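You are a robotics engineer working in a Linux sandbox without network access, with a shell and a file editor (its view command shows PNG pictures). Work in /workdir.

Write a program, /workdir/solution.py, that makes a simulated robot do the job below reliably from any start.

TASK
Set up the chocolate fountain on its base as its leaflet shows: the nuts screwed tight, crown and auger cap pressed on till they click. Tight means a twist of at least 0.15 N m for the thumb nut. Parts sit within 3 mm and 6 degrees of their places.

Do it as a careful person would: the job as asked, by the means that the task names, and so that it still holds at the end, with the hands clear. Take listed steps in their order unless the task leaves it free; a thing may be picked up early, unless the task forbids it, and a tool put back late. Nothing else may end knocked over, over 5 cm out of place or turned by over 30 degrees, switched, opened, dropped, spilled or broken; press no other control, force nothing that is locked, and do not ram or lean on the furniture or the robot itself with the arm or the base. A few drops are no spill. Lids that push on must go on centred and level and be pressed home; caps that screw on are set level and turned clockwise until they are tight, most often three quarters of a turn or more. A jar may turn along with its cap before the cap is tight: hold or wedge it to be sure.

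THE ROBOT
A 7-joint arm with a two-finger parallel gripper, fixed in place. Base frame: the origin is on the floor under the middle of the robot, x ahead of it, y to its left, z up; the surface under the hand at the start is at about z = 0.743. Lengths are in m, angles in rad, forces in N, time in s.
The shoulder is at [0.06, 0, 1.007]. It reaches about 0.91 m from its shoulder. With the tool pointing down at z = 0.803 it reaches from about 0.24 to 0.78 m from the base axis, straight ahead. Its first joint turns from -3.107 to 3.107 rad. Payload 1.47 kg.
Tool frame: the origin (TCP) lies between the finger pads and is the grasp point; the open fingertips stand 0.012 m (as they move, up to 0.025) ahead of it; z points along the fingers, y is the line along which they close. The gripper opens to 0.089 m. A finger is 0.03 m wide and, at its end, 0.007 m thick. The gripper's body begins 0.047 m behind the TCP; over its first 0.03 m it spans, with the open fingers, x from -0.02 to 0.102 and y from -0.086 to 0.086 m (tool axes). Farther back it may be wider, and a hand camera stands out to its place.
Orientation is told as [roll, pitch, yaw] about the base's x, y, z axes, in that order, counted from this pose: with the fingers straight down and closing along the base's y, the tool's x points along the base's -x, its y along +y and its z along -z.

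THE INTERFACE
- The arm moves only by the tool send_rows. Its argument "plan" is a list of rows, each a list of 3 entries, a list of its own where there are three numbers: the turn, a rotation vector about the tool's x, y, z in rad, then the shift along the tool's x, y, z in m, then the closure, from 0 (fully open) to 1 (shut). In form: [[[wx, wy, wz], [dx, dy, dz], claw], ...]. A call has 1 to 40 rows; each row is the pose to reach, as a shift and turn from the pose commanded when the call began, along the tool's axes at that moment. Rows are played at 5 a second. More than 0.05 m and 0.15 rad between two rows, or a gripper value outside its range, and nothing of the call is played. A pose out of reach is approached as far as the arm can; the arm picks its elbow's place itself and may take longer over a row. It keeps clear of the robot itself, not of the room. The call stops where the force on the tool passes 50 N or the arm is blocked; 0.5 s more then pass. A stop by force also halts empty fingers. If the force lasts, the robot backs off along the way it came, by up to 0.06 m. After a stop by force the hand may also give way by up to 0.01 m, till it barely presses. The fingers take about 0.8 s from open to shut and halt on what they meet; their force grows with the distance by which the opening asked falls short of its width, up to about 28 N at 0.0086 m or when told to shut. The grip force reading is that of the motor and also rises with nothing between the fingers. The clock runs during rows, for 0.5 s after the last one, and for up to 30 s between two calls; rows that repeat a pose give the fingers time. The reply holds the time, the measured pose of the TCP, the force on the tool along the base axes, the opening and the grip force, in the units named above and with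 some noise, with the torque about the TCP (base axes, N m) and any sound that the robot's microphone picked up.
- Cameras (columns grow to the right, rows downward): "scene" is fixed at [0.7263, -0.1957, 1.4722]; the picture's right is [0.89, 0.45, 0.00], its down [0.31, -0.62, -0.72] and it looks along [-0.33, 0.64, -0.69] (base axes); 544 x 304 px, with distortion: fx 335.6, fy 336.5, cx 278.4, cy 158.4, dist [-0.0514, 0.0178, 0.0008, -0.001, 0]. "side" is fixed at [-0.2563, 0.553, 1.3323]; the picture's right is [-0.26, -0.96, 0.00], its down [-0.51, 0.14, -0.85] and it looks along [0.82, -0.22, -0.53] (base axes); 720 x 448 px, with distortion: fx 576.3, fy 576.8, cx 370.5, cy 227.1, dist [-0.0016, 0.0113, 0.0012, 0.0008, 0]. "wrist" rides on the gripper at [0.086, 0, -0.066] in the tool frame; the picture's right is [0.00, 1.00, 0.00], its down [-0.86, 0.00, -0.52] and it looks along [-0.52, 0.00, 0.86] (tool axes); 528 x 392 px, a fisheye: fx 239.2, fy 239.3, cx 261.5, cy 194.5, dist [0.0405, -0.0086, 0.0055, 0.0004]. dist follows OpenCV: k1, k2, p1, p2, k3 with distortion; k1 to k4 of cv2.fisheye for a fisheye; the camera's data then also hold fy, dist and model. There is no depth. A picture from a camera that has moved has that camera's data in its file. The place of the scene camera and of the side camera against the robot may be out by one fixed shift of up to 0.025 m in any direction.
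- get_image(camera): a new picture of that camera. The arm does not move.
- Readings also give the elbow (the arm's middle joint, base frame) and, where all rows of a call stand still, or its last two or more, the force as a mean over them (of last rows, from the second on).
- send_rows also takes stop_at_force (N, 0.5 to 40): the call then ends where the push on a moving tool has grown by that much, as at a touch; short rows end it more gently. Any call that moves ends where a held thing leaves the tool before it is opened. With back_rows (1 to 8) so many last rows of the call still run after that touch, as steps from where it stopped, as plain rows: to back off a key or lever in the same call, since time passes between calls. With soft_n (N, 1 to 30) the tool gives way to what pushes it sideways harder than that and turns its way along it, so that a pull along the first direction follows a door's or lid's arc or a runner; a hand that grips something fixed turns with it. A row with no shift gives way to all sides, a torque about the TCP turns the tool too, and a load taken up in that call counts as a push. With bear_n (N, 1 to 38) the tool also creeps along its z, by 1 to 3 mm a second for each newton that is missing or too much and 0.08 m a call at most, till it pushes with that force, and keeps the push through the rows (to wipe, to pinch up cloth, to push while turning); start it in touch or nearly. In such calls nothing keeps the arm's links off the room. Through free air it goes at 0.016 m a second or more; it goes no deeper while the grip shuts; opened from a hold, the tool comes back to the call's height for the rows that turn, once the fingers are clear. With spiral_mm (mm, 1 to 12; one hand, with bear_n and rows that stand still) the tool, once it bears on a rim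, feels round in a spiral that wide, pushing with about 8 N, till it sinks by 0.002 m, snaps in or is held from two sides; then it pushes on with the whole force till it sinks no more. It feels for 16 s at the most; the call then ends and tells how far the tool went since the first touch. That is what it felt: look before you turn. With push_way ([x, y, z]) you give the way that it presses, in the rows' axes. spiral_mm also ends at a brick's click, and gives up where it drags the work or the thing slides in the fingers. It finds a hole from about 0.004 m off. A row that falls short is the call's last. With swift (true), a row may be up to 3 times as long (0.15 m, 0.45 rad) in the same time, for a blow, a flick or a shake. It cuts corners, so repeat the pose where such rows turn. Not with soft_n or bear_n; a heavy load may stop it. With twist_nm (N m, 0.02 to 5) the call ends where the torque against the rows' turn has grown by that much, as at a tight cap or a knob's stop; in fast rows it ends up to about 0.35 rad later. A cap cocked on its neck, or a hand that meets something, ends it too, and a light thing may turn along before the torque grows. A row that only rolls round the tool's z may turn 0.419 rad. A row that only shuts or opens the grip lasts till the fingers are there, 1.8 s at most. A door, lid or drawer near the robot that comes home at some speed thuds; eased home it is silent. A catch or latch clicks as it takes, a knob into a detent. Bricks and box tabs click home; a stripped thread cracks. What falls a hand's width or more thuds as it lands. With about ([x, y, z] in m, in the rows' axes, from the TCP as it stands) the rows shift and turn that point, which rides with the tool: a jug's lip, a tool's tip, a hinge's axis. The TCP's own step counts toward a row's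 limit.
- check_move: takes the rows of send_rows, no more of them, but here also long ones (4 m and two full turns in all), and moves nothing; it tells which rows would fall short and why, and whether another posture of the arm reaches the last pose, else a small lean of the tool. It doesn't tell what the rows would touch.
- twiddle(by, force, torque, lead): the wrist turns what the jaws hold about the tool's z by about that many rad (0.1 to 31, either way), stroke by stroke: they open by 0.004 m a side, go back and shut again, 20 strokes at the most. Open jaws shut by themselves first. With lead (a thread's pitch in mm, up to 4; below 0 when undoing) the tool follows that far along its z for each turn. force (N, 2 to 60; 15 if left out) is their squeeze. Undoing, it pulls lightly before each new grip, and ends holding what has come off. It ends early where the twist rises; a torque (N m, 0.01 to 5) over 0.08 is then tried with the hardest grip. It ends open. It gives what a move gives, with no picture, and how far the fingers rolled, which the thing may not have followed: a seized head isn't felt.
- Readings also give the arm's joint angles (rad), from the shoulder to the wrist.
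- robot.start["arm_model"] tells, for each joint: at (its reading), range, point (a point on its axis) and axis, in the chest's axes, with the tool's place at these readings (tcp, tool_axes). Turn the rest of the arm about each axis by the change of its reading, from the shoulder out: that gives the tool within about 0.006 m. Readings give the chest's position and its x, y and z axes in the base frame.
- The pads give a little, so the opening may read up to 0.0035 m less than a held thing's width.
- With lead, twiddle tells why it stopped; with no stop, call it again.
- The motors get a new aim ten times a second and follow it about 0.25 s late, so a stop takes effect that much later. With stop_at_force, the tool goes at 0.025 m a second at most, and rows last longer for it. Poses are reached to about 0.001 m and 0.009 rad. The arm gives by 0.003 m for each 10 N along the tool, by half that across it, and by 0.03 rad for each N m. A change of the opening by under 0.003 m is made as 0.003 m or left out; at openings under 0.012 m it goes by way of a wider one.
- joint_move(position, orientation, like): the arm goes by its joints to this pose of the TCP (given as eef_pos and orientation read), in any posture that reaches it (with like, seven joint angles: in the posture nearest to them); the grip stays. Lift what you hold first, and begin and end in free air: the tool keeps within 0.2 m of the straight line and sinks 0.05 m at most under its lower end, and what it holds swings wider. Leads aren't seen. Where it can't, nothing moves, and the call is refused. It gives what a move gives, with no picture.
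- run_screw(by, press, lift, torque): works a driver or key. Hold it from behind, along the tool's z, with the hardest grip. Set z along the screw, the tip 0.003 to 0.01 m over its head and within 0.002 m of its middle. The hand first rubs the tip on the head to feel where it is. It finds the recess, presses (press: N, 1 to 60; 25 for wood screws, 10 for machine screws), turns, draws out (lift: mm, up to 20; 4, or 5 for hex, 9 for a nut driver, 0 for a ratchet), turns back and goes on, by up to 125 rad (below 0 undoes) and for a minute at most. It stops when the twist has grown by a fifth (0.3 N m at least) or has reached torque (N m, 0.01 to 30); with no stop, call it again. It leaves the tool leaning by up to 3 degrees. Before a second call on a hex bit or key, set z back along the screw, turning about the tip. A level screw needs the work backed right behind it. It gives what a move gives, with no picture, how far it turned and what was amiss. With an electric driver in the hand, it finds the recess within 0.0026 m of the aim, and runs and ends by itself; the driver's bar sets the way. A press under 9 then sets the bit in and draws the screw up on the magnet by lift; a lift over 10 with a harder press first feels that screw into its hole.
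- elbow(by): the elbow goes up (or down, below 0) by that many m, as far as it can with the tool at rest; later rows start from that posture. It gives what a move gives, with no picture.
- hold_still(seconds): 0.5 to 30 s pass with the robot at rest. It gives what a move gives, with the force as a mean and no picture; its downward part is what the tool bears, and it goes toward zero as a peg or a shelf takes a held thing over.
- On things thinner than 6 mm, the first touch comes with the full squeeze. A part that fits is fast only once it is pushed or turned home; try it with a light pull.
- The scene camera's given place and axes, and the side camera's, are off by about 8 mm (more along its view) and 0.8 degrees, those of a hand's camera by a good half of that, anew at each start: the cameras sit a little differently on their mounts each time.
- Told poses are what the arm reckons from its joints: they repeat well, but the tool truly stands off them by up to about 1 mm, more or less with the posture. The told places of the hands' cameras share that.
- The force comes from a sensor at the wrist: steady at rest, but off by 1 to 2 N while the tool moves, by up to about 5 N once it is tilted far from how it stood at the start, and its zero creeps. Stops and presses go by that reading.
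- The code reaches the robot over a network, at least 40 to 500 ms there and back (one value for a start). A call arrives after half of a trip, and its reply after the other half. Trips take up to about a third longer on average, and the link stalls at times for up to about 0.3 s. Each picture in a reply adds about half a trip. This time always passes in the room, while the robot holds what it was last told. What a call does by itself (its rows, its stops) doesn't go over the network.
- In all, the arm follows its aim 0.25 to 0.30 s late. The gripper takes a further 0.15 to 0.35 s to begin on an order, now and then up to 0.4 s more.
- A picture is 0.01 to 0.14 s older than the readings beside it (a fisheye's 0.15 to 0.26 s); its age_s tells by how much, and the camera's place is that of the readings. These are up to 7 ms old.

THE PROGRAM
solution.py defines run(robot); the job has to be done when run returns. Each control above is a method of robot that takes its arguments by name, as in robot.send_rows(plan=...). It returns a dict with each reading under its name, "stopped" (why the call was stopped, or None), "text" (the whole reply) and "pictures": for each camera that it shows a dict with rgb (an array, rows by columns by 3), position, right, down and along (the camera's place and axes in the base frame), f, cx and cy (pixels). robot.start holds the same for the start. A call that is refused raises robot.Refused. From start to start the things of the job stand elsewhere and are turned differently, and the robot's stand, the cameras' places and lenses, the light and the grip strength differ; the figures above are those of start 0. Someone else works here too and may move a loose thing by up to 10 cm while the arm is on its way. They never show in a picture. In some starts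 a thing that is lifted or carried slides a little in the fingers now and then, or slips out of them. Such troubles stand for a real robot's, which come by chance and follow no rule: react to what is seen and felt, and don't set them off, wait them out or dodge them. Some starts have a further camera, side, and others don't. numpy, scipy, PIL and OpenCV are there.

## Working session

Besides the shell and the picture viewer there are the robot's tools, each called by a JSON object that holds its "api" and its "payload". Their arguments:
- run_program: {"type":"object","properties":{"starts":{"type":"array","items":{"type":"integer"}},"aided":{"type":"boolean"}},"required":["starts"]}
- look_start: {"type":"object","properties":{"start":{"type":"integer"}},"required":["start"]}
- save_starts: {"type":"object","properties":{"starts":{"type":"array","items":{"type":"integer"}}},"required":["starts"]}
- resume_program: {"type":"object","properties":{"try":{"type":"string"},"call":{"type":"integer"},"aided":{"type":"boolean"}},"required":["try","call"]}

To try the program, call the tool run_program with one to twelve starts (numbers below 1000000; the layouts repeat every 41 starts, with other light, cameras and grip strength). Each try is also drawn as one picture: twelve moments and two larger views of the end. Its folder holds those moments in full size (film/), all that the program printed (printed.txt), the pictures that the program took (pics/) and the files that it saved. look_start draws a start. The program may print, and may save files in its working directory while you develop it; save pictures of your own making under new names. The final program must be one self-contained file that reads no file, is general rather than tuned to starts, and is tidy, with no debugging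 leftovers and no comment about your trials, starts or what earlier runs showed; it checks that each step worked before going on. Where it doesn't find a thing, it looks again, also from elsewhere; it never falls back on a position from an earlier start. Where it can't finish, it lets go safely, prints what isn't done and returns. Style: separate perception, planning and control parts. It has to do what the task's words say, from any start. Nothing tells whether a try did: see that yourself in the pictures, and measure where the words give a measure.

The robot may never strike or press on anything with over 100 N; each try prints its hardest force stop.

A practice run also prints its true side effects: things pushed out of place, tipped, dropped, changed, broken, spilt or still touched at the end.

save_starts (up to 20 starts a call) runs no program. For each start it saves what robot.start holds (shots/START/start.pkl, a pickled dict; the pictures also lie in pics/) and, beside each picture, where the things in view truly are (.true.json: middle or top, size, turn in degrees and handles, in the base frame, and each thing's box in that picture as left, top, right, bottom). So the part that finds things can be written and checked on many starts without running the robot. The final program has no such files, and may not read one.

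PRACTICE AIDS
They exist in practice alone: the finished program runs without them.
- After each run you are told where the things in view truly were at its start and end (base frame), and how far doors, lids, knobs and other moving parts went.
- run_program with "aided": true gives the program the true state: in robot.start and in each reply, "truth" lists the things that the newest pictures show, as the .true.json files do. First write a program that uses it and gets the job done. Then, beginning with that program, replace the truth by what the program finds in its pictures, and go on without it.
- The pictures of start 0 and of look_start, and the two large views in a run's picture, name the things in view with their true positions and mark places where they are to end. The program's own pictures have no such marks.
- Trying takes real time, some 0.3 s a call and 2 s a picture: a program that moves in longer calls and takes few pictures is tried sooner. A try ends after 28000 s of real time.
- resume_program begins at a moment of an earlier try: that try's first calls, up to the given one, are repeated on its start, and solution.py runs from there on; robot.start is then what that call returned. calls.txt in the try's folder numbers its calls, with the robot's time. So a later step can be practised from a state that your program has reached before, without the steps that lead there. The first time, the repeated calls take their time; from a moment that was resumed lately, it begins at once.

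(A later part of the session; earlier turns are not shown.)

{"api": "run_program", "payload": {"starts": [14,28,12,6,15,17,18,19,22,23,25,26], "aided": true}}

```text
start 14: the program ran to its end; ended at 2026 s after 818 calls; force stops 0; side effects: none; picture: runs/028_start14/film.png
truly, at the start (base frame, m): fountain base middle [0.535, 0.455, 0.791], turned -45.0 degrees; shaft seal middle [0.283, 0.604, 0.748], turned 111.0 degrees; fountain auger middle [0.38, 0.497, 0.824], turned -45.0 degrees; fountain tower middle [0.427, 0.611, 0.822], turned 96.0 degrees; crumb screen middle [0.253, 0.451, 0.755], turned -118.0 degrees; largest tier middle [0.774, 0.352, 0.756], turned 43.0 degrees; large tier middle [0.557, 0.193, 0.756], turned -52.0 degrees; small tier middle [0.663, 0.268, 0.756], turned -121.0 degrees; smallest tier middle [0.452, 0.278, 0.756], turned -44.0 degrees; thumb nut middle [0.332, 0.283, 0.751], turned 119.0 degrees; thumb nut middle [0.419, 0.184, 0.748], turned 33.0 degrees; thumb nut middle [0.37, 0.236, 0.75], turned -116.0 degrees; fountain crown middle [0.38, 0.388, 0.754], turned -52.0 degrees; auger cap middle [0.407, 0.325, 0.757], turned 137.0 degrees
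truly, at the end (base frame, m): fountain base middle [0.55, 0.446, 0.791], turned -37.0 degrees; shaft seal middle [0.55, 0.446, 0.82], turned 114.0 degrees; fountain auger middle [0.55, 0.446, 0.906], turned -33.0 degrees; fountain tower middle [0.539, 0.448, 0.894], turned 82.0 degrees; crumb screen middle [0.551, 0.446, 0.827], turned -143.0 degrees; largest tier middle [0.55, 0.446, 0.865], turned 65.0 degrees; large tier middle [0.55, 0.446, 0.894], turned -31.0 degrees; small tier middle [0.55, 0.446, 0.921], turned -99.0 degrees; smallest tier middle [0.55, 0.446, 0.947], turned -43.0 degrees; thumb nut middle [0.501, 0.452, 0.827], turned 124.0 degrees; thumb nut middle [0.58, 0.485, 0.827], turned -73.0 degrees; thumb nut middle [0.569, 0.401, 0.827], turned 108.0 degrees; fountain crown middle [0.55, 0.446, 0.975], turned -58.0 degrees; auger cap middle [0.55, 0.446, 0.986], turned 139.0 degrees; chocolate fountain leaflet middle [0.731, 0.697, 0.873], turned -47.0 degrees
Once more: the shaft seal did not come up: stopped in row 2: the held thing left the tool; the commanded pose is now the measured one.
Once more: the shaft seal is no longer where it was.
time 2025.6 calls 818 views 116

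start 28: the program ran to its end; ended at 1325 s after 654 calls; force stops 0; side effects: none; picture: runs/028_start28/film.png
truly, at the start (base frame, m): fountain base middle [0.55, -0.107, 0.791], turned -90.0 degrees; shaft seal middle [0.575, 0.039, 0.748], turned -111.0 degrees; fountain auger middle [0.47, 0.033, 0.824], turned -90.0 degrees; fountain tower middle [0.58, 0.147, 0.822], turned 40.0 degrees; crumb screen middle [0.364, 0.108, 0.755], turned -94.0 degrees; largest tier middle [0.606, -0.303, 0.756], turned 44.0 degrees; large tier middle [0.353, -0.343, 0.756], turned -90.0 degrees; small tier middle [0.457, -0.269, 0.756], turned -90.0 degrees; smallest tier middle [0.393, -0.167, 0.756], turned -74.0 degrees; thumb nut middle [0.278, -0.046, 0.75], turned 136.0 degrees; thumb nut middle [0.293, -0.167, 0.751], turned -64.0 degrees; thumb nut middle [0.422, -0.088, 0.751], turned 174.0 degrees; fountain crown middle [0.346, -0.036, 0.754], turned -9.0 degrees; auger cap middle [0.419, -0.007, 0.757], turned 127.0 degrees; lantern cell middle [0.35, -0.468, 0.774], turned -90.0 degrees; lantern cell middle [0.418, -0.468, 0.774], turned -90.0 degrees
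truly, at the end (base frame, m): fountain base middle [0.549, -0.107, 0.791], turned -90.0 degrees; fountain auger middle [0.549, -0.107, 0.906], turned -89.0 degrees; fountain tower middle [0.543, -0.097, 0.894], turned 30.0 degrees; crumb screen middle [0.55, -0.108, 0.827], turned -120.0 degrees; largest tier middle [0.549, -0.107, 0.865], turned 63.0 degrees; large tier middle [0.549, -0.107, 0.894], turned -51.0 degrees; small tier middle [0.549, -0.107, 0.921], turned -71.0 degrees; smallest tier middle [0.55, -0.107, 0.947], turned -55.0 degrees; thumb nut middle [0.598, -0.107, 0.827], turned 131.0 degrees; thumb nut middle [0.525, -0.149, 0.827], turned -92.0 degrees; thumb nut middle [0.525, -0.064, 0.827], turned 49.0 degrees; fountain crown middle [0.549, -0.108, 0.975], turned -20.0 degrees; auger cap middle [0.549, -0.108, 0.986], turned 116.0 degrees; chocolate fountain leaflet middle [0.844, -0.103, 0.873], turned -85.0 degrees
Once more: the largest tier did not come up: stopped in row 7: the held thing left the tool; the commanded pose is now the measured one.
time 1325.0 calls 654 views 85

start 12: the program ran to its end; ended at 1638 s after 773 calls; force stops 0; side effects: none; picture: runs/028_start12/film.png
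truly, at the start (base frame, m): fountain base middle [0.606, 0.384, 0.791], turned -45.0 degrees; shaft seal middle [0.376, 0.292, 0.748], turned -30.0 degrees; fountain auger middle [0.451, 0.426, 0.824], turned -45.0 degrees; fountain tower middle [0.509, 0.6, 0.822], turned 57.0 degrees; crumb screen middle [0.298, 0.406, 0.755], turned 102.0 degrees; largest tier middle [0.777, 0.285, 0.756], turned -158.0 degrees; large tier middle [0.608, 0.074, 0.756], turned -141.0 degrees; small tier middle [0.673, 0.181, 0.756], turned -48.0 degrees; smallest tier middle [0.534, 0.217, 0.756], turned -51.0 degrees; thumb nut middle [0.501, 0.278, 0.751], turned 42.0 degrees; thumb nut middle [0.467, 0.192, 0.751], turned -47.0 degrees; thumb nut middle [0.506, 0.471, 0.751], turned -101.0 degrees; fountain crown middle [0.441, 0.32, 0.754], turned 65.0 degrees; auger cap middle [0.485, 0.144, 0.757], turned 16.0 degrees; lantern cell middle [0.72, -0.013, 0.774], turned -45.0 degrees
truly, at the end (base frame, m): fountain base middle [0.589, 0.364, 0.791], turned -45.0 degrees; shaft seal middle [0.589, 0.364, 0.82], turned -44.0 degrees; fountain auger middle [0.589, 0.364, 0.906], turned -45.0 degrees; fountain tower middle [0.578, 0.367, 0.894], turned 75.0 degrees; crumb screen middle [0.589, 0.362, 0.827], turned 77.0 degrees; largest tier middle [0.589, 0.364, 0.865], turned -143.0 degrees; large tier middle [0.589, 0.364, 0.894], turned -106.0 degrees; small tier middle [0.59, 0.364, 0.921], turned -34.0 degrees; smallest tier middle [0.589, 0.364, 0.947], turned -47.0 degrees; thumb nut middle [0.623, 0.399, 0.827], turned -173.0 degrees; thumb nut middle [0.542, 0.376, 0.827], turned -174.0 degrees; thumb nut middle [0.602, 0.317, 0.827], turned 7.0 degrees;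 fountain crown middle [0.589, 0.364, 0.975], turned 64.0 degrees; auger cap middle [0.589, 0.364, 0.986], turned 31.0 degrees; chocolate fountain leaflet middle [0.879, 0.507, 0.873], turned -48.0 degrees
Once more: the large tier left the fingers.
time 1637.5 calls 773 views 95

start 6: the program ran to its end; ended at 1810 s after 803 calls; force stops 0; side effects: none; picture: runs/028_start6/film.png
truly, at the start (base frame, m): fountain base middle [0.571, 0.419, 0.791], turned -45.0 degrees; shaft seal middle [0.373, 0.553, 0.748], turned 122.0 degrees; fountain auger middle [0.415, 0.462, 0.824], turned -45.0 degrees; fountain tower middle [0.444, 0.638, 0.822], turned 134.0 degrees; crumb screen middle [0.282, 0.437, 0.755], turned -41.0 degrees; largest tier middle [0.769, 0.287, 0.756], turned -145.0 degrees; large tier middle [0.598, 0.083, 0.756], turned 150.0 degrees; small tier middle [0.619, 0.239, 0.756], turned -45.0 degrees; smallest tier middle [0.511, 0.274, 0.756], turned -46.0 degrees; thumb nut middle [0.495, 0.188, 0.751], turned -123.0 degrees; thumb nut middle [0.47, 0.498, 0.751], turned -62.0 degrees; thumb nut middle [0.41, 0.195, 0.75], turned -152.0 degrees; fountain crown middle [0.421, 0.332, 0.754], turned -93.0 degrees; auger cap middle [0.382, 0.267, 0.757], turned 86.0 degrees; lantern cell middle [0.684, 0.022, 0.774], turned -45.0 degrees; lantern cell middle [0.733, 0.071, 0.774], turned -45.0 degrees
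truly, at the end (base frame, m): fountain base middle [0.561, 0.409, 0.791], turned -49.0 degrees; shaft seal middle [0.562, 0.409, 0.82], turned 94.0 degrees; fountain auger middle [0.561, 0.409, 0.906], turned -50.0 degrees; fountain tower middle [0.551, 0.413, 0.894], turned 71.0 degrees; crumb screen middle [0.561, 0.409, 0.827], turned -58.0 degrees; largest tier middle [0.561, 0.409, 0.865], turned -125.0 degrees; large tier middle [0.562, 0.409, 0.894], turned 179.0 degrees; small tier middle [0.562, 0.409, 0.921], turned -35.0 degrees; smallest tier middle [0.562, 0.409, 0.947], turned -36.0 degrees; thumb nut middle [0.57, 0.361, 0.827], turned 16.0 degrees; thumb nut middle [0.515, 0.425, 0.827], turned -45.0 degrees; fountain crown middle [0.562, 0.409, 0.975], turned -96.0 degrees; auger cap middle [0.562, 0.409, 0.986], turned 86.0 degrees; chocolate fountain leaflet middle [0.726, 0.641, 0.873], turned -41.0 degrees
Once more: the shaft seal does not sit right.
time 1809.8 calls 803 views 91

start 15: the program ran to its end; ended at 1569 s after 691 calls; force stops 0; side effects: none; picture: runs/028_start15/film.png
truly, at the start (base frame, m): fountain base middle [0.569, 0.361, 0.791], turned -47.0 degrees; shaft seal middle [0.362, 0.171, 0.747], turned -83.0 degrees; fountain auger middle [0.415, 0.391, 0.824], turned -45.0 degrees; fountain tower middle [0.439, 0.503, 0.822], turned 65.0 degrees; crumb screen middle [0.289, 0.367, 0.755], turned -41.0 degrees; largest tier middle [0.722, 0.253, 0.756], turned -36.0 degrees; large tier middle [0.598, 0.042, 0.756], turned -45.0 degrees; small tier middle [0.619, 0.168, 0.756], turned -45.0 degrees; smallest tier middle [0.499, 0.195, 0.756], turned -45.0 degrees; thumb nut middle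 [0.418, 0.216, 0.751], turned -52.0 degrees; thumb nut middle [0.545, 0.136, 0.751], turned 59.0 degrees; thumb nut middle [0.475, 0.123, 0.751], turned -35.0 degrees; fountain crown middle [0.449, 0.274, 0.754], turned -57.0 degrees; auger cap middle [0.505, 0.091, 0.757], turned -51.0 degrees
truly, at the end (base frame, m): fountain base middle [0.564, 0.376, 0.791], turned -53.0 degrees; shaft seal middle [0.565, 0.376, 0.82], turned -86.0 degrees; fountain auger middle [0.564, 0.376, 0.906], turned -52.0 degrees; fountain tower middle [0.554, 0.38, 0.894], turned 67.0 degrees; crumb screen middle [0.564, 0.375, 0.827], turned -61.0 degrees; largest tier middle [0.565, 0.376, 0.865], turned -19.0 degrees; large tier middle [0.565, 0.376, 0.894], turned -8.0 degrees; small tier middle [0.565, 0.376, 0.921], turned -28.0 degrees; smallest tier middle [0.564, 0.376, 0.947], turned -39.0 degrees; thumb nut middle [0.57, 0.327, 0.827], turned 128.0 degrees; thumb nut middle [0.604, 0.405, 0.827], turned 173.0 degrees; thumb nut middle [0.519, 0.395, 0.827], turned 152.0 degrees; fountain crown middle [0.565, 0.376, 0.975], turned -57.0 degrees; auger cap middle [0.565, 0.376, 0.986], turned -24.0 degrees; chocolate fountain leaflet middle [0.82, 0.472, 0.873], turned -48.0 degrees
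Once more: the largest tier left the fingers.
time 1569.3 calls 691 views 92

start 17: the program ran to its end; ended at 1730 s after 790 calls; force stops 0; side effects: none; picture: runs/028_start17/film.png
truly, at the start (base frame, m): fountain base middle [0.606, 0.384, 0.791], turned -45.0 degrees; shaft seal middle [0.405, 0.199, 0.747], turned 63.0 degrees; fountain auger middle [0.451, 0.426, 0.824], turned -45.0 degrees; fountain tower middle [0.529, 0.56, 0.822], turned 62.0 degrees; crumb screen middle [0.351, 0.375, 0.755], turned 142.0 degrees; largest tier middle [0.8, 0.295, 0.756], turned 90.0 degrees; large tier middle [0.627, 0.052, 0.756], turned -123.0 degrees; small tier middle [0.67, 0.202, 0.756], turned -23.0 degrees; smallest tier middle [0.547, 0.232, 0.756], turned -45.0 degrees; thumb nut middle [0.381, 0.525, 0.751], turned 85.0 degrees; thumb nut middle [0.525, 0.078, 0.748], turned -41.0 degrees; thumb nut middle [0.441, 0.165, 0.75], turned -68.0 degrees; fountain crown middle [0.464, 0.274, 0.754], turned -34.0 degrees; auger cap middle [0.727, 0.128, 0.757], turned -20.0 degrees
truly, at the end (base frame, m): fountain base middle [0.591, 0.387, 0.791], turned -52.0 degrees; shaft seal middle [0.591, 0.387, 0.82], turned 19.0 degrees; fountain auger middle [0.591, 0.387, 0.906], turned -48.0 degrees; fountain tower middle [0.581, 0.391, 0.894], turned 68.0 degrees; crumb screen middle [0.592, 0.387, 0.827], turned 129.0 degrees; largest tier middle [0.591, 0.387, 0.865], turned 106.0 degrees; large tier middle [0.591, 0.387, 0.894], turned -86.0 degrees; small tier middle [0.592, 0.387, 0.921], turned -7.0 degrees; smallest tier middle [0.591, 0.387, 0.947], turned -39.0 degrees; thumb nut middle [0.598, 0.338, 0.827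], turned 157.0 degrees; thumb nut middle [0.629, 0.417, 0.827], turned -18.0 degrees; thumb nut middle [0.545, 0.405, 0.827], turned 31.0 degrees; fountain crown middle [0.592, 0.387, 0.975], turned -28.0 degrees; auger cap middle [0.592, 0.387, 0.986], turned 6.0 degrees; chocolate fountain leaflet middle [0.781, 0.622, 0.873], turned -46.0 degrees
Once more: the thumb nut does not go down.
Once more: the thumb nut is no longer where it was.
time 1729.6 calls 790 views 99

start 18: the program ran to its end; ended at 1798 s after 821 calls; force stops 0; side effects: none; picture: runs/028_start18/film.png
truly, at the start (base frame, m): fountain base middle [0.537, 0.322, 0.791], turned -43.0 degrees; shaft seal middle [0.38, 0.19, 0.748], turned -34.0 degrees; fountain auger middle [0.38, 0.356, 0.824], turned -45.0 degrees; fountain tower middle [0.39, 0.491, 0.822], turned -146.0 degrees; crumb screen middle [0.25, 0.337, 0.755], turned -45.0 degrees; largest tier middle [0.713, 0.168, 0.756], turned -45.0 degrees; large tier middle [0.563, 0.007, 0.756], turned -45.0 degrees; small tier middle [0.584, 0.133, 0.756], turned -45.0 degrees; smallest tier middle [0.477, 0.161, 0.756], turned -45.0 degrees; thumb nut middle [0.411, 0.127, 0.751], turned -58.0 degrees; thumb nut middle [0.465, 0.429, 0.751], turned -139.0 degrees; thumb nut middle [0.359, 0.267, 0.751], turned 178.0 degrees; fountain crown middle [0.423, 0.232, 0.754], turned -52.0 degrees; auger cap middle [0.452, 0.058, 0.757], turned 16.0 degrees
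truly, at the end (base frame, m): fountain base middle [0.524, 0.316, 0.791], turned -43.0 degrees; shaft seal middle [0.524, 0.316, 0.82], turned -25.0 degrees; fountain auger middle [0.524, 0.316, 0.906], turned -43.0 degrees; fountain tower middle [0.527, 0.305, 0.894], turned -162.0 degrees; crumb screen middle [0.523, 0.316, 0.827], turned -77.0 degrees; largest tier middle [0.524, 0.316, 0.865], turned -19.0 degrees; large tier middle [0.523, 0.316, 0.894], turned -9.0 degrees; small tier middle [0.524, 0.317, 0.921], turned -28.0 degrees; smallest tier middle [0.524, 0.316, 0.947], turned -28.0 degrees; thumb nut middle [0.476, 0.327, 0.827], turned 165.0 degrees; thumb nut middle [0.538, 0.269, 0.827], turned -41.0 degrees; thumb nut middle [0.557, 0.352, 0.827], turned 98.0 degrees; fountain crown middle [0.524, 0.316, 0.975], turned -38.0 degrees; auger cap middle [0.524, 0.316, 0.986], turned 42.0 degrees; chocolate fountain leaflet middle [0.675, 0.527, 0.873], turned -43.0 degrees
Once more: the shaft seal did not come up: stopped in row 3: the held thing left the tool; the commanded pose is now the measured one.
Once more: the fingers did not close well on the shaft seal.
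time 1798.2 calls 821 views 112

start 19: the program ran to its end; ended at 1410 s after 690 calls; force stops 0; side effects: none; picture: runs/028_start19/film.png
truly, at the start (base frame, m): fountain base middle [0.616, -0.259, 0.791], turned -92.0 degrees; shaft seal middle [0.464, -0.22, 0.748], turned -64.0 degrees; fountain auger middle [0.47, -0.117, 0.824], turned -90.0 degrees; fountain tower middle [0.58, -0.082, 0.822], turned 23.0 degrees; crumb screen middle [0.364, -0.049, 0.755], turned -88.0 degrees; largest tier middle [0.573, -0.485, 0.756], turned -90.0 degrees; large tier middle [0.353, -0.493, 0.756], turned -90.0 degrees; small tier middle [0.457, -0.419, 0.756], turned -90.0 degrees; smallest tier middle [0.439, -0.317, 0.756], turned -87.0 degrees; thumb nut middle [0.339, -0.265, 0.751], turned -170.0 degrees; thumb nut middle [0.288, -0.242, 0.751], turned 7.0 degrees; thumb nut middle [0.612, -0.389, 0.751], turned -31.0 degrees; fountain crown middle [0.348, -0.18, 0.754], turned 94.0 degrees; auger cap middle [0.347, -0.402, 0.757], turned -139.0 degrees; lantern cell middle [0.418, -0.618, 0.774], turned -90.0 degrees; lantern cell middle [0.35, -0.618, 0.774], turned -90.0 degrees
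truly, at the end (base frame, m): fountain base middle [0.62, -0.254, 0.791], turned -89.0 degrees; shaft seal middle [0.62, -0.254, 0.82], turned -51.0 degrees; fountain auger middle [0.62, -0.253, 0.906], turned -90.0 degrees; fountain tower middle [0.615, -0.243, 0.894], turned 31.0 degrees; crumb screen middle [0.62, -0.253, 0.827], turned -104.0 degrees; largest tier middle [0.621, -0.253, 0.865], turned -70.0 degrees; large tier middle [0.621, -0.253, 0.894], turned -50.0 degrees; small tier middle [0.621, -0.254, 0.921], turned -70.0 degrees; smallest tier middle [0.62, -0.254, 0.947], turned -76.0 degrees; thumb nut middle [0.669, -0.253, 0.827], turned -11.0 degrees; thumb nut middle [0.595, -0.211, 0.827], turned 108.0 degrees; thumb nut middle [0.596, -0.296, 0.827], turned -37.0 degrees; fountain crown middle [0.621, -0.253, 0.975], turned 107.0 degrees; auger cap middle [0.621, -0.253, 0.986], turned -108.0 degrees; chocolate fountain leaflet middle [0.847, -0.282, 0.873], turned -88.0 degrees
time 1409.6 calls 690 views 86

start 22: the program ran to its end; ended at 2395 s after 1021 calls; force stops 0; side effects: none; picture: runs/028_start22/film.png
truly, at the start (base frame, m): fountain base middle [0.563, 0.289, 0.791], turned -47.0 degrees; shaft seal middle [0.481, 0.392, 0.748], turned 75.0 degrees; fountain auger middle [0.415, 0.32, 0.824], turned -45.0 degrees; fountain tower middle [0.429, 0.459, 0.822], turned -45.0 degrees; crumb screen middle [0.309, 0.266, 0.755], turned 48.0 degrees; largest tier middle [0.748, 0.133, 0.756], turned -45.0 degrees; large tier middle [0.598, -0.028, 0.756], turned -45.0 degrees; small tier middle [0.619, 0.097, 0.756], turned -45.0 degrees; smallest tier middle [0.491, 0.128, 0.756], turned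 -142.0 degrees; thumb nut middle [0.376, 0.142, 0.751], turned 44.0 degrees; thumb nut middle [0.418, 0.043, 0.748], turned -145.0 degrees; thumb nut middle [0.656, 0.183, 0.751], turned 144.0 degrees; fountain crown middle [0.417, 0.181, 0.754], turned 53.0 degrees; auger cap middle [0.718, 0.228, 0.757], turned 41.0 degrees; lantern cell middle [0.684, -0.119, 0.774], turned -45.0 degrees; lantern cell middle [0.733, -0.071, 0.774], turned -45.0 degrees
truly, at the end (base frame, m): fountain base middle [0.551, 0.282, 0.791], turned -45.0 degrees; shaft seal middle [0.551, 0.283, 0.82], turned 49.0 degrees; fountain auger middle [0.551, 0.283, 0.906], turned -44.0 degrees; fountain tower middle [0.559, 0.291, 0.894], turned -44.0 degrees; crumb screen middle [0.55, 0.283, 0.827], turned 24.0 degrees; largest tier middle [0.551, 0.283, 0.865], turned -20.0 degrees; large tier middle [0.551, 0.283, 0.894], turned -11.0 degrees; small tier middle [0.551, 0.283, 0.921], turned -31.0 degrees; smallest tier middle [0.551, 0.282, 0.947], turned -126.0 degrees; thumb nut middle [0.585, 0.317, 0.827], turned -166.0 degrees; thumb nut middle [0.564, 0.235, 0.827], turned -168.0 degrees; thumb nut middle [0.503, 0.295, 0.827], turned 36.0 degrees; fountain crown middle [0.551, 0.283, 0.975], turned 61.0 degrees; auger cap middle [0.551, 0.283, 0.986], turned 56.0 degrees; chocolate fountain leaflet middle [0.772, 0.472, 0.873], turned -35.0 degrees
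Once more: the shaft seal is no longer where it was.
Once more: the shaft seal is no longer where it was.
Once more: the shaft seal is no longer where it was.
Once more: the shaft seal is no longer where it was.
Once more: a stud is out of reach.
Once more: a stud is out of reach.
Once more: the large tier left the fingers.
time 2394.8 calls 1021 views 146

start 23: the program ran to its end; ended at 744 s after 296 calls; force stops 0; side effects: none; picture: runs/028_start23/film.png
truly, at the start (base frame, m): fountain base middle [0.571, 0.419, 0.791], turned -45.0 degrees; shaft seal middle [0.445, 0.35, 0.748], turned -158.0 degrees; fountain auger middle [0.415, 0.462, 0.824], turned -45.0 degrees; fountain tower middle [0.467, 0.585, 0.822], turned -89.0 degrees; crumb screen middle [0.286, 0.443, 0.755], turned -45.0 degrees; largest tier middle [0.775, 0.33, 0.756], turned -23.0 degrees; large tier middle [0.573, 0.076, 0.756], turned -113.0 degrees; small tier middle [0.663, 0.215, 0.756], turned -87.0 degrees; smallest tier middle [0.511, 0.251, 0.756], turned -33.0 degrees; thumb nut middle [0.47, 0.134, 0.749], turned -97.0 degrees; thumb nut middle [0.403, 0.286, 0.751], turned 3.0 degrees; thumb nut middle [0.423, 0.18, 0.749], turned -105.0 degrees; fountain crown middle [0.354, 0.339, 0.754], turned -82.0 degrees; auger cap middle [0.406, 0.39, 0.757], turned 137.0 degrees
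truly, at the end (base frame, m): fountain base middle [0.571, 0.419, 0.791], turned -45.0 degrees; shaft seal middle [0.445, 0.35, 0.748], turned -158.0 degrees; fountain auger middle [0.415, 0.462, 0.824], turned -45.0 degrees; fountain tower middle [0.467, 0.585, 0.822], turned -89.0 degrees; crumb screen middle [0.286, 0.443, 0.755], turned -45.0 degrees; largest tier middle [0.775, 0.33, 0.756], turned -23.0 degrees; large tier middle [0.573, 0.076, 0.756], turned -113.0 degrees; small tier middle [0.663, 0.215, 0.756], turned -87.0 degrees; smallest tier middle [0.511, 0.251, 0.756], turned -33.0 degrees; thumb nut middle [0.47, 0.134, 0.749], turned -97.0 degrees; thumb nut middle [0.403, 0.286, 0.751], turned 3.0 degrees; thumb nut middle [0.423, 0.18, 0.749], turned -105.0 degrees; fountain crown middle [0.354, 0.339, 0.754], turned -82.0 degrees; auger cap middle [0.406, 0.39, 0.757], turned 137.0 degrees; lantern cell middle [0.733, 0.071, 0.774], turned -45.0 degrees; lantern cell middle [0.684, 0.022, 0.774], turned -45.0 degrees
Once more: the shaft seal is no longer where it was.
Once more: the shaft seal is no longer where it was.
Once more: the shaft seal is no longer where it was.
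Once more: the shaft seal is no longer where it was.
Once more: the shaft seal is no longer where it was.
Once more: the shaft seal is no longer where it was.
Once more: the shaft seal is no longer where it was.
Once more: the shaft seal is no longer where it was.
Once more: the shaft seal is no longer where it was.
Once more: the shaft seal is no longer where it was.
Stopped: the shaft seal is no longer where it was. Not done: shaft seal, auger, tower, thumb nut, thumb nut, thumb nut, crumb screen, largest tier, large tier, small tier, smallest tier, crown, auger cap.
time 743.7 calls 296 views 78

start 25: the program ran to its end; ended at 1324 s after 617 calls; force stops 0; side effects: none; picture: runs/028_start25/film.png
truly, at the start (base frame, m): fountain base middle [0.544, 0.385, 0.791], turned -43.0 degrees; shaft seal middle [0.417, 0.327, 0.748], turned -140.0 degrees; fountain auger middle [0.38, 0.426, 0.824], turned -45.0 degrees; fountain tower middle [0.355, 0.523, 0.822], turned 46.0 degrees; crumb screen middle [0.25, 0.407, 0.755], turned -45.0 degrees; largest tier middle [0.713, 0.239, 0.756], turned -45.0 degrees; large tier middle [0.567, 0.044, 0.756], turned -155.0 degrees; small tier middle [0.584, 0.204, 0.756], turned -45.0 degrees; smallest tier middle [0.477, 0.23, 0.756], turned -45.0 degrees; thumb nut middle [0.277, 0.268, 0.751], turned -139.0 degrees; thumb nut middle [0.451, 0.501, 0.751], turned -94.0 degrees; thumb nut middle [0.644, 0.147, 0.751], turned -53.0 degrees; fountain crown middle [0.368, 0.286, 0.754], turned 151.0 degrees; auger cap middle [0.5, 0.152, 0.757], turned 84.0 degrees; lantern cell middle [0.649, -0.013, 0.774], turned -45.0 degrees; lantern cell middle [0.697, 0.035, 0.774], turned -45.0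 degrees
truly, at the end (base frame, m): fountain base middle [0.533, 0.408, 0.791], turned -38.0 degrees; shaft seal middle [0.533, 0.408, 0.82], turned -139.0 degrees; fountain auger middle [0.533, 0.408, 0.906], turned -37.0 degrees; fountain tower middle [0.522, 0.41, 0.894], turned 82.0 degrees; crumb screen middle [0.532, 0.408, 0.827], turned -64.0 degrees; largest tier middle [0.533, 0.408, 0.865], turned -24.0 degrees; large tier middle [0.533, 0.408, 0.894], turned -115.0 degrees; small tier middle [0.533, 0.409, 0.921], turned -23.0 degrees; smallest tier middle [0.533, 0.409, 0.947], turned -34.0 degrees; thumb nut middle [0.564, 0.446, 0.827], turned 118.0 degrees; thumb nut middle [0.485, 0.415, 0.827], turned -125.0 degrees; thumb nut middle [0.551, 0.362, 0.827], turned -38.0 degrees; fountain crown middle [0.533, 0.408, 0.975], turned 153.0 degrees; auger cap middle [0.533, 0.408, 0.986], turned 105.0 degrees; chocolate fountain leaflet middle [0.769, 0.485, 0.873], turned -41.0 degrees
time 1324.0 calls 617 views 82

start 26: the program ran to its end; ended at 1521 s after 682 calls; force stops 0; side effects: none; picture: runs/028_start26/film.png
truly, at the start (base frame, m): fountain base middle [0.535, 0.313, 0.791], turned -45.0 degrees; shaft seal middle [0.351, 0.29, 0.748], turned 75.0 degrees; fountain auger middle [0.38, 0.356, 0.824], turned -45.0 degrees; fountain tower middle [0.46, 0.553, 0.82], turned -125.0 degrees; crumb screen middle [0.25, 0.337, 0.755], turned -45.0 degrees; largest tier middle [0.723, 0.203, 0.756], turned -19.0 degrees; large tier middle [0.563, 0.007, 0.756], turned -45.0 degrees; small tier middle [0.595, 0.127, 0.756], turned -47.0 degrees; smallest tier middle [0.469, 0.142, 0.756], turned -51.0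 degrees; thumb nut middle [0.342, 0.405, 0.751], turned 18.0 degrees; thumb nut middle [0.424, 0.376, 0.751], turned 138.0 degrees; thumb nut middle [0.399, 0.095, 0.751], turned -38.0 degrees; fountain crown middle [0.408, 0.225, 0.754], turned 169.0 degrees; auger cap middle [0.5, 0.068, 0.757], turned -72.0 degrees
truly, at the end (base frame, m): fountain base middle [0.527, 0.314, 0.791], turned -43.0 degrees; shaft seal middle [0.527, 0.314, 0.82], turned 61.0 degrees; fountain auger middle [0.527, 0.314, 0.906], turned -43.0 degrees; fountain tower middle [0.531, 0.302, 0.894], turned -163.0 degrees; crumb screen middle [0.528, 0.314, 0.827], turned -78.0 degrees; largest tier middle [0.527, 0.314, 0.865], turned -3.0 degrees; large tier middle [0.528, 0.314, 0.894], turned -10.0 degrees; small tier middle [0.528, 0.314, 0.921], turned -20.0 degrees; smallest tier middle [0.527, 0.314, 0.947], turned -36.0 degrees; thumb nut middle [0.479, 0.325, 0.827], turned -9.0 degrees; thumb nut middle [0.561, 0.349, 0.827], turned 46.0 degrees; thumb nut middle [0.541, 0.267, 0.827], turned -40.0 degrees; fountain crown middle [0.528, 0.314, 0.975], turned 174.0 degrees; auger cap middle [0.528, 0.314, 0.986], turned -48.0 degrees; chocolate fountain leaflet middle [0.77, 0.444, 0.873], turned -44.0 degrees
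Once more: the small tier is no longer where it was.
time 1521.3 calls 682 views 86
```

```bash
cd /workdir
H=70 W=150 dev/T 028 4 23 22 | head -64
```

```text
== 23
 19 > come_down P[444.5 349.3 839.1]h50/4 0.0350
 21 < come_down
 24 = refit <shaft seal [445.2 349.7 742.5] t0.2 s0.75> True
 27 = refit <shaft seal [445.2 349.7 742.5] t0.2 s0.00> False
 27 TROUBLE pick the shaft seal is no longer where it was
 45 > come_down P[444.4 349.1 839.7]h50/4 0.0350
 47 < come_down
 50 = refit <shaft seal [445.2 349.9 743.1] t0.7 s0.74> True
 53 = refit <shaft seal [445.2 349.9 743.1] t0.7 s0.00> False
 53 TROUBLE pick the shaft seal is no longer where it was
 72 > come_down P[444.9 348.9 842.3]h40/5 0.0350
 74 < come_down
 77 = refit <shaft seal [445.3 350.3 742.9] t7.0 s0.81> True
 80 = refit <shaft seal [445.3 350.3 742.9] t7.0 s0.00> False
 80 TROUBLE pick the shaft seal is no longer where it was
 99 > come_down P[445.4 349.6 842.7]h40/7 0.0350
 101 < come_down
 104 = refit <shaft seal [445.4 350. 743.2] t6.1 s0.81> True
 107 = refit <shaft seal [445.4 350. 743.2] t6.1 s0.00> False
 107 TROUBLE pick the shaft seal is no longer where it was
 126 > come_down P[444.8 349.5 842.5]h40/6 0.0350
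 128 < come_down
 131 = refit <shaft seal [445.5 350.3 743.1] t7.0 s0.87> True
 134 = refit <shaft seal [445.5 350.3 743.1] t7.0 s0.00> False
 134 TROUBLE pick the shaft seal is no longer where it was
 152 > come_down P[445.1 349.4 842.1]h40/6 0.0350
 154 < come_down
 157 = refit <shaft seal [445.1 350. 742.7] t7.0 s0.75> True
 160 = refit <shaft seal [445.1 350. 742.7] t7.0 s0.00> False
 160 TROUBLE pick the shaft seal is no longer where it was
 179 > come_down P[445.3 349.6 841.3]h40/7 0.0350
 181 < come_down
 184 = refit <shaft seal [441.9 347. 749.4] t83.8 s0.47> True
 187 = refit <shaft seal [441.9 347. 749.4] t83.8 s0.00> False
 187 TROUBLE pick the shaft seal is no longer where it was
 206 > come_down P[445.1 349.2 842.7]h40/7 0.0350
 208 < come_down
 211 = refit <shaft seal [445.5 350.1 743.2] t5.4 s0.68> True
 214 = refit <shaft seal [445.5 350.1 743.2] t5.4 s0.00> False
 214 TROUBLE pick the shaft seal is no longer where it was
 232 > come_down P[445.2 349.8 842.5]h40/7 0.0350
 234 < come_down
 237 = refit <shaft seal [445.2 350. 743. ] t5.4 s0.84> True
 240 = refit <shaft seal [445.2 350. 743. ] t5.4 s0.00> False
 240 TROUBLE pick the shaft seal is no longer where it was
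 259 > come_down P[444.4 349. 839.7]h60/4 0.0350
 261 < come_down
 264 = refit <shaft seal [445.6 349.8 743.1] t0.4 s0.78> True
 267 = refit <shaft seal [445.6 349.8 743.1] t0.4 s0.00> False
 267 TROUBLE pick the shaft seal is no longer where it was
 286 > come_down P[445.2 349.1 842.7]h40/7 0.0350
 288 < come_down
 291 = refit <shaft seal [445.4 350.2 743.3] t7.1 s0.79> True
 294 = refit <shaft seal [445.4 350.2 743.3] t7.1 s0.00> False
 294 TROUBLE pick the shaft seal is no longer where it was
== 22
 20 > pick <shaft seal [482. 391.9 743.9] t6.8 s0.82> seat[562.2 289.4 815.5]
 20 > come_down P[479.3 390.9 843.4]h-50/9 0.0350
 22 < come_down
 25 = refit <shaft seal [482. 391.9 743.9] t6.8 s0.00> False
 25 TROUBLE pick the shaft seal is no longer where it was
 64 > come_down P[478.7 391.5 840.4]h-30/6 0.0350
 66 < come_down
```

```bash
cd /workdir; ls; wc -l dev/src/*
```

```text
__pycache__
dev
mont.py
pics
runs
shots
solution.py
start0
tmp
up.py
    16 dev/src/00_head.py
   114 dev/src/10_geometry.py
   236 dev/src/20_shapes.py
    79 dev/src/30_views.py
   239 dev/src/31_fit.py
   200 dev/src/32_search.py
    58 dev/src/33_scene.py
    67 dev/src/34_tracking.py
    80 dev/src/41_kinematics.py
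   430 dev/src/42_planner.py
   140 dev/src/50_arm.py
   292 dev/src/60_worker.py
   380 dev/src/70_job.py
  2331 total
```

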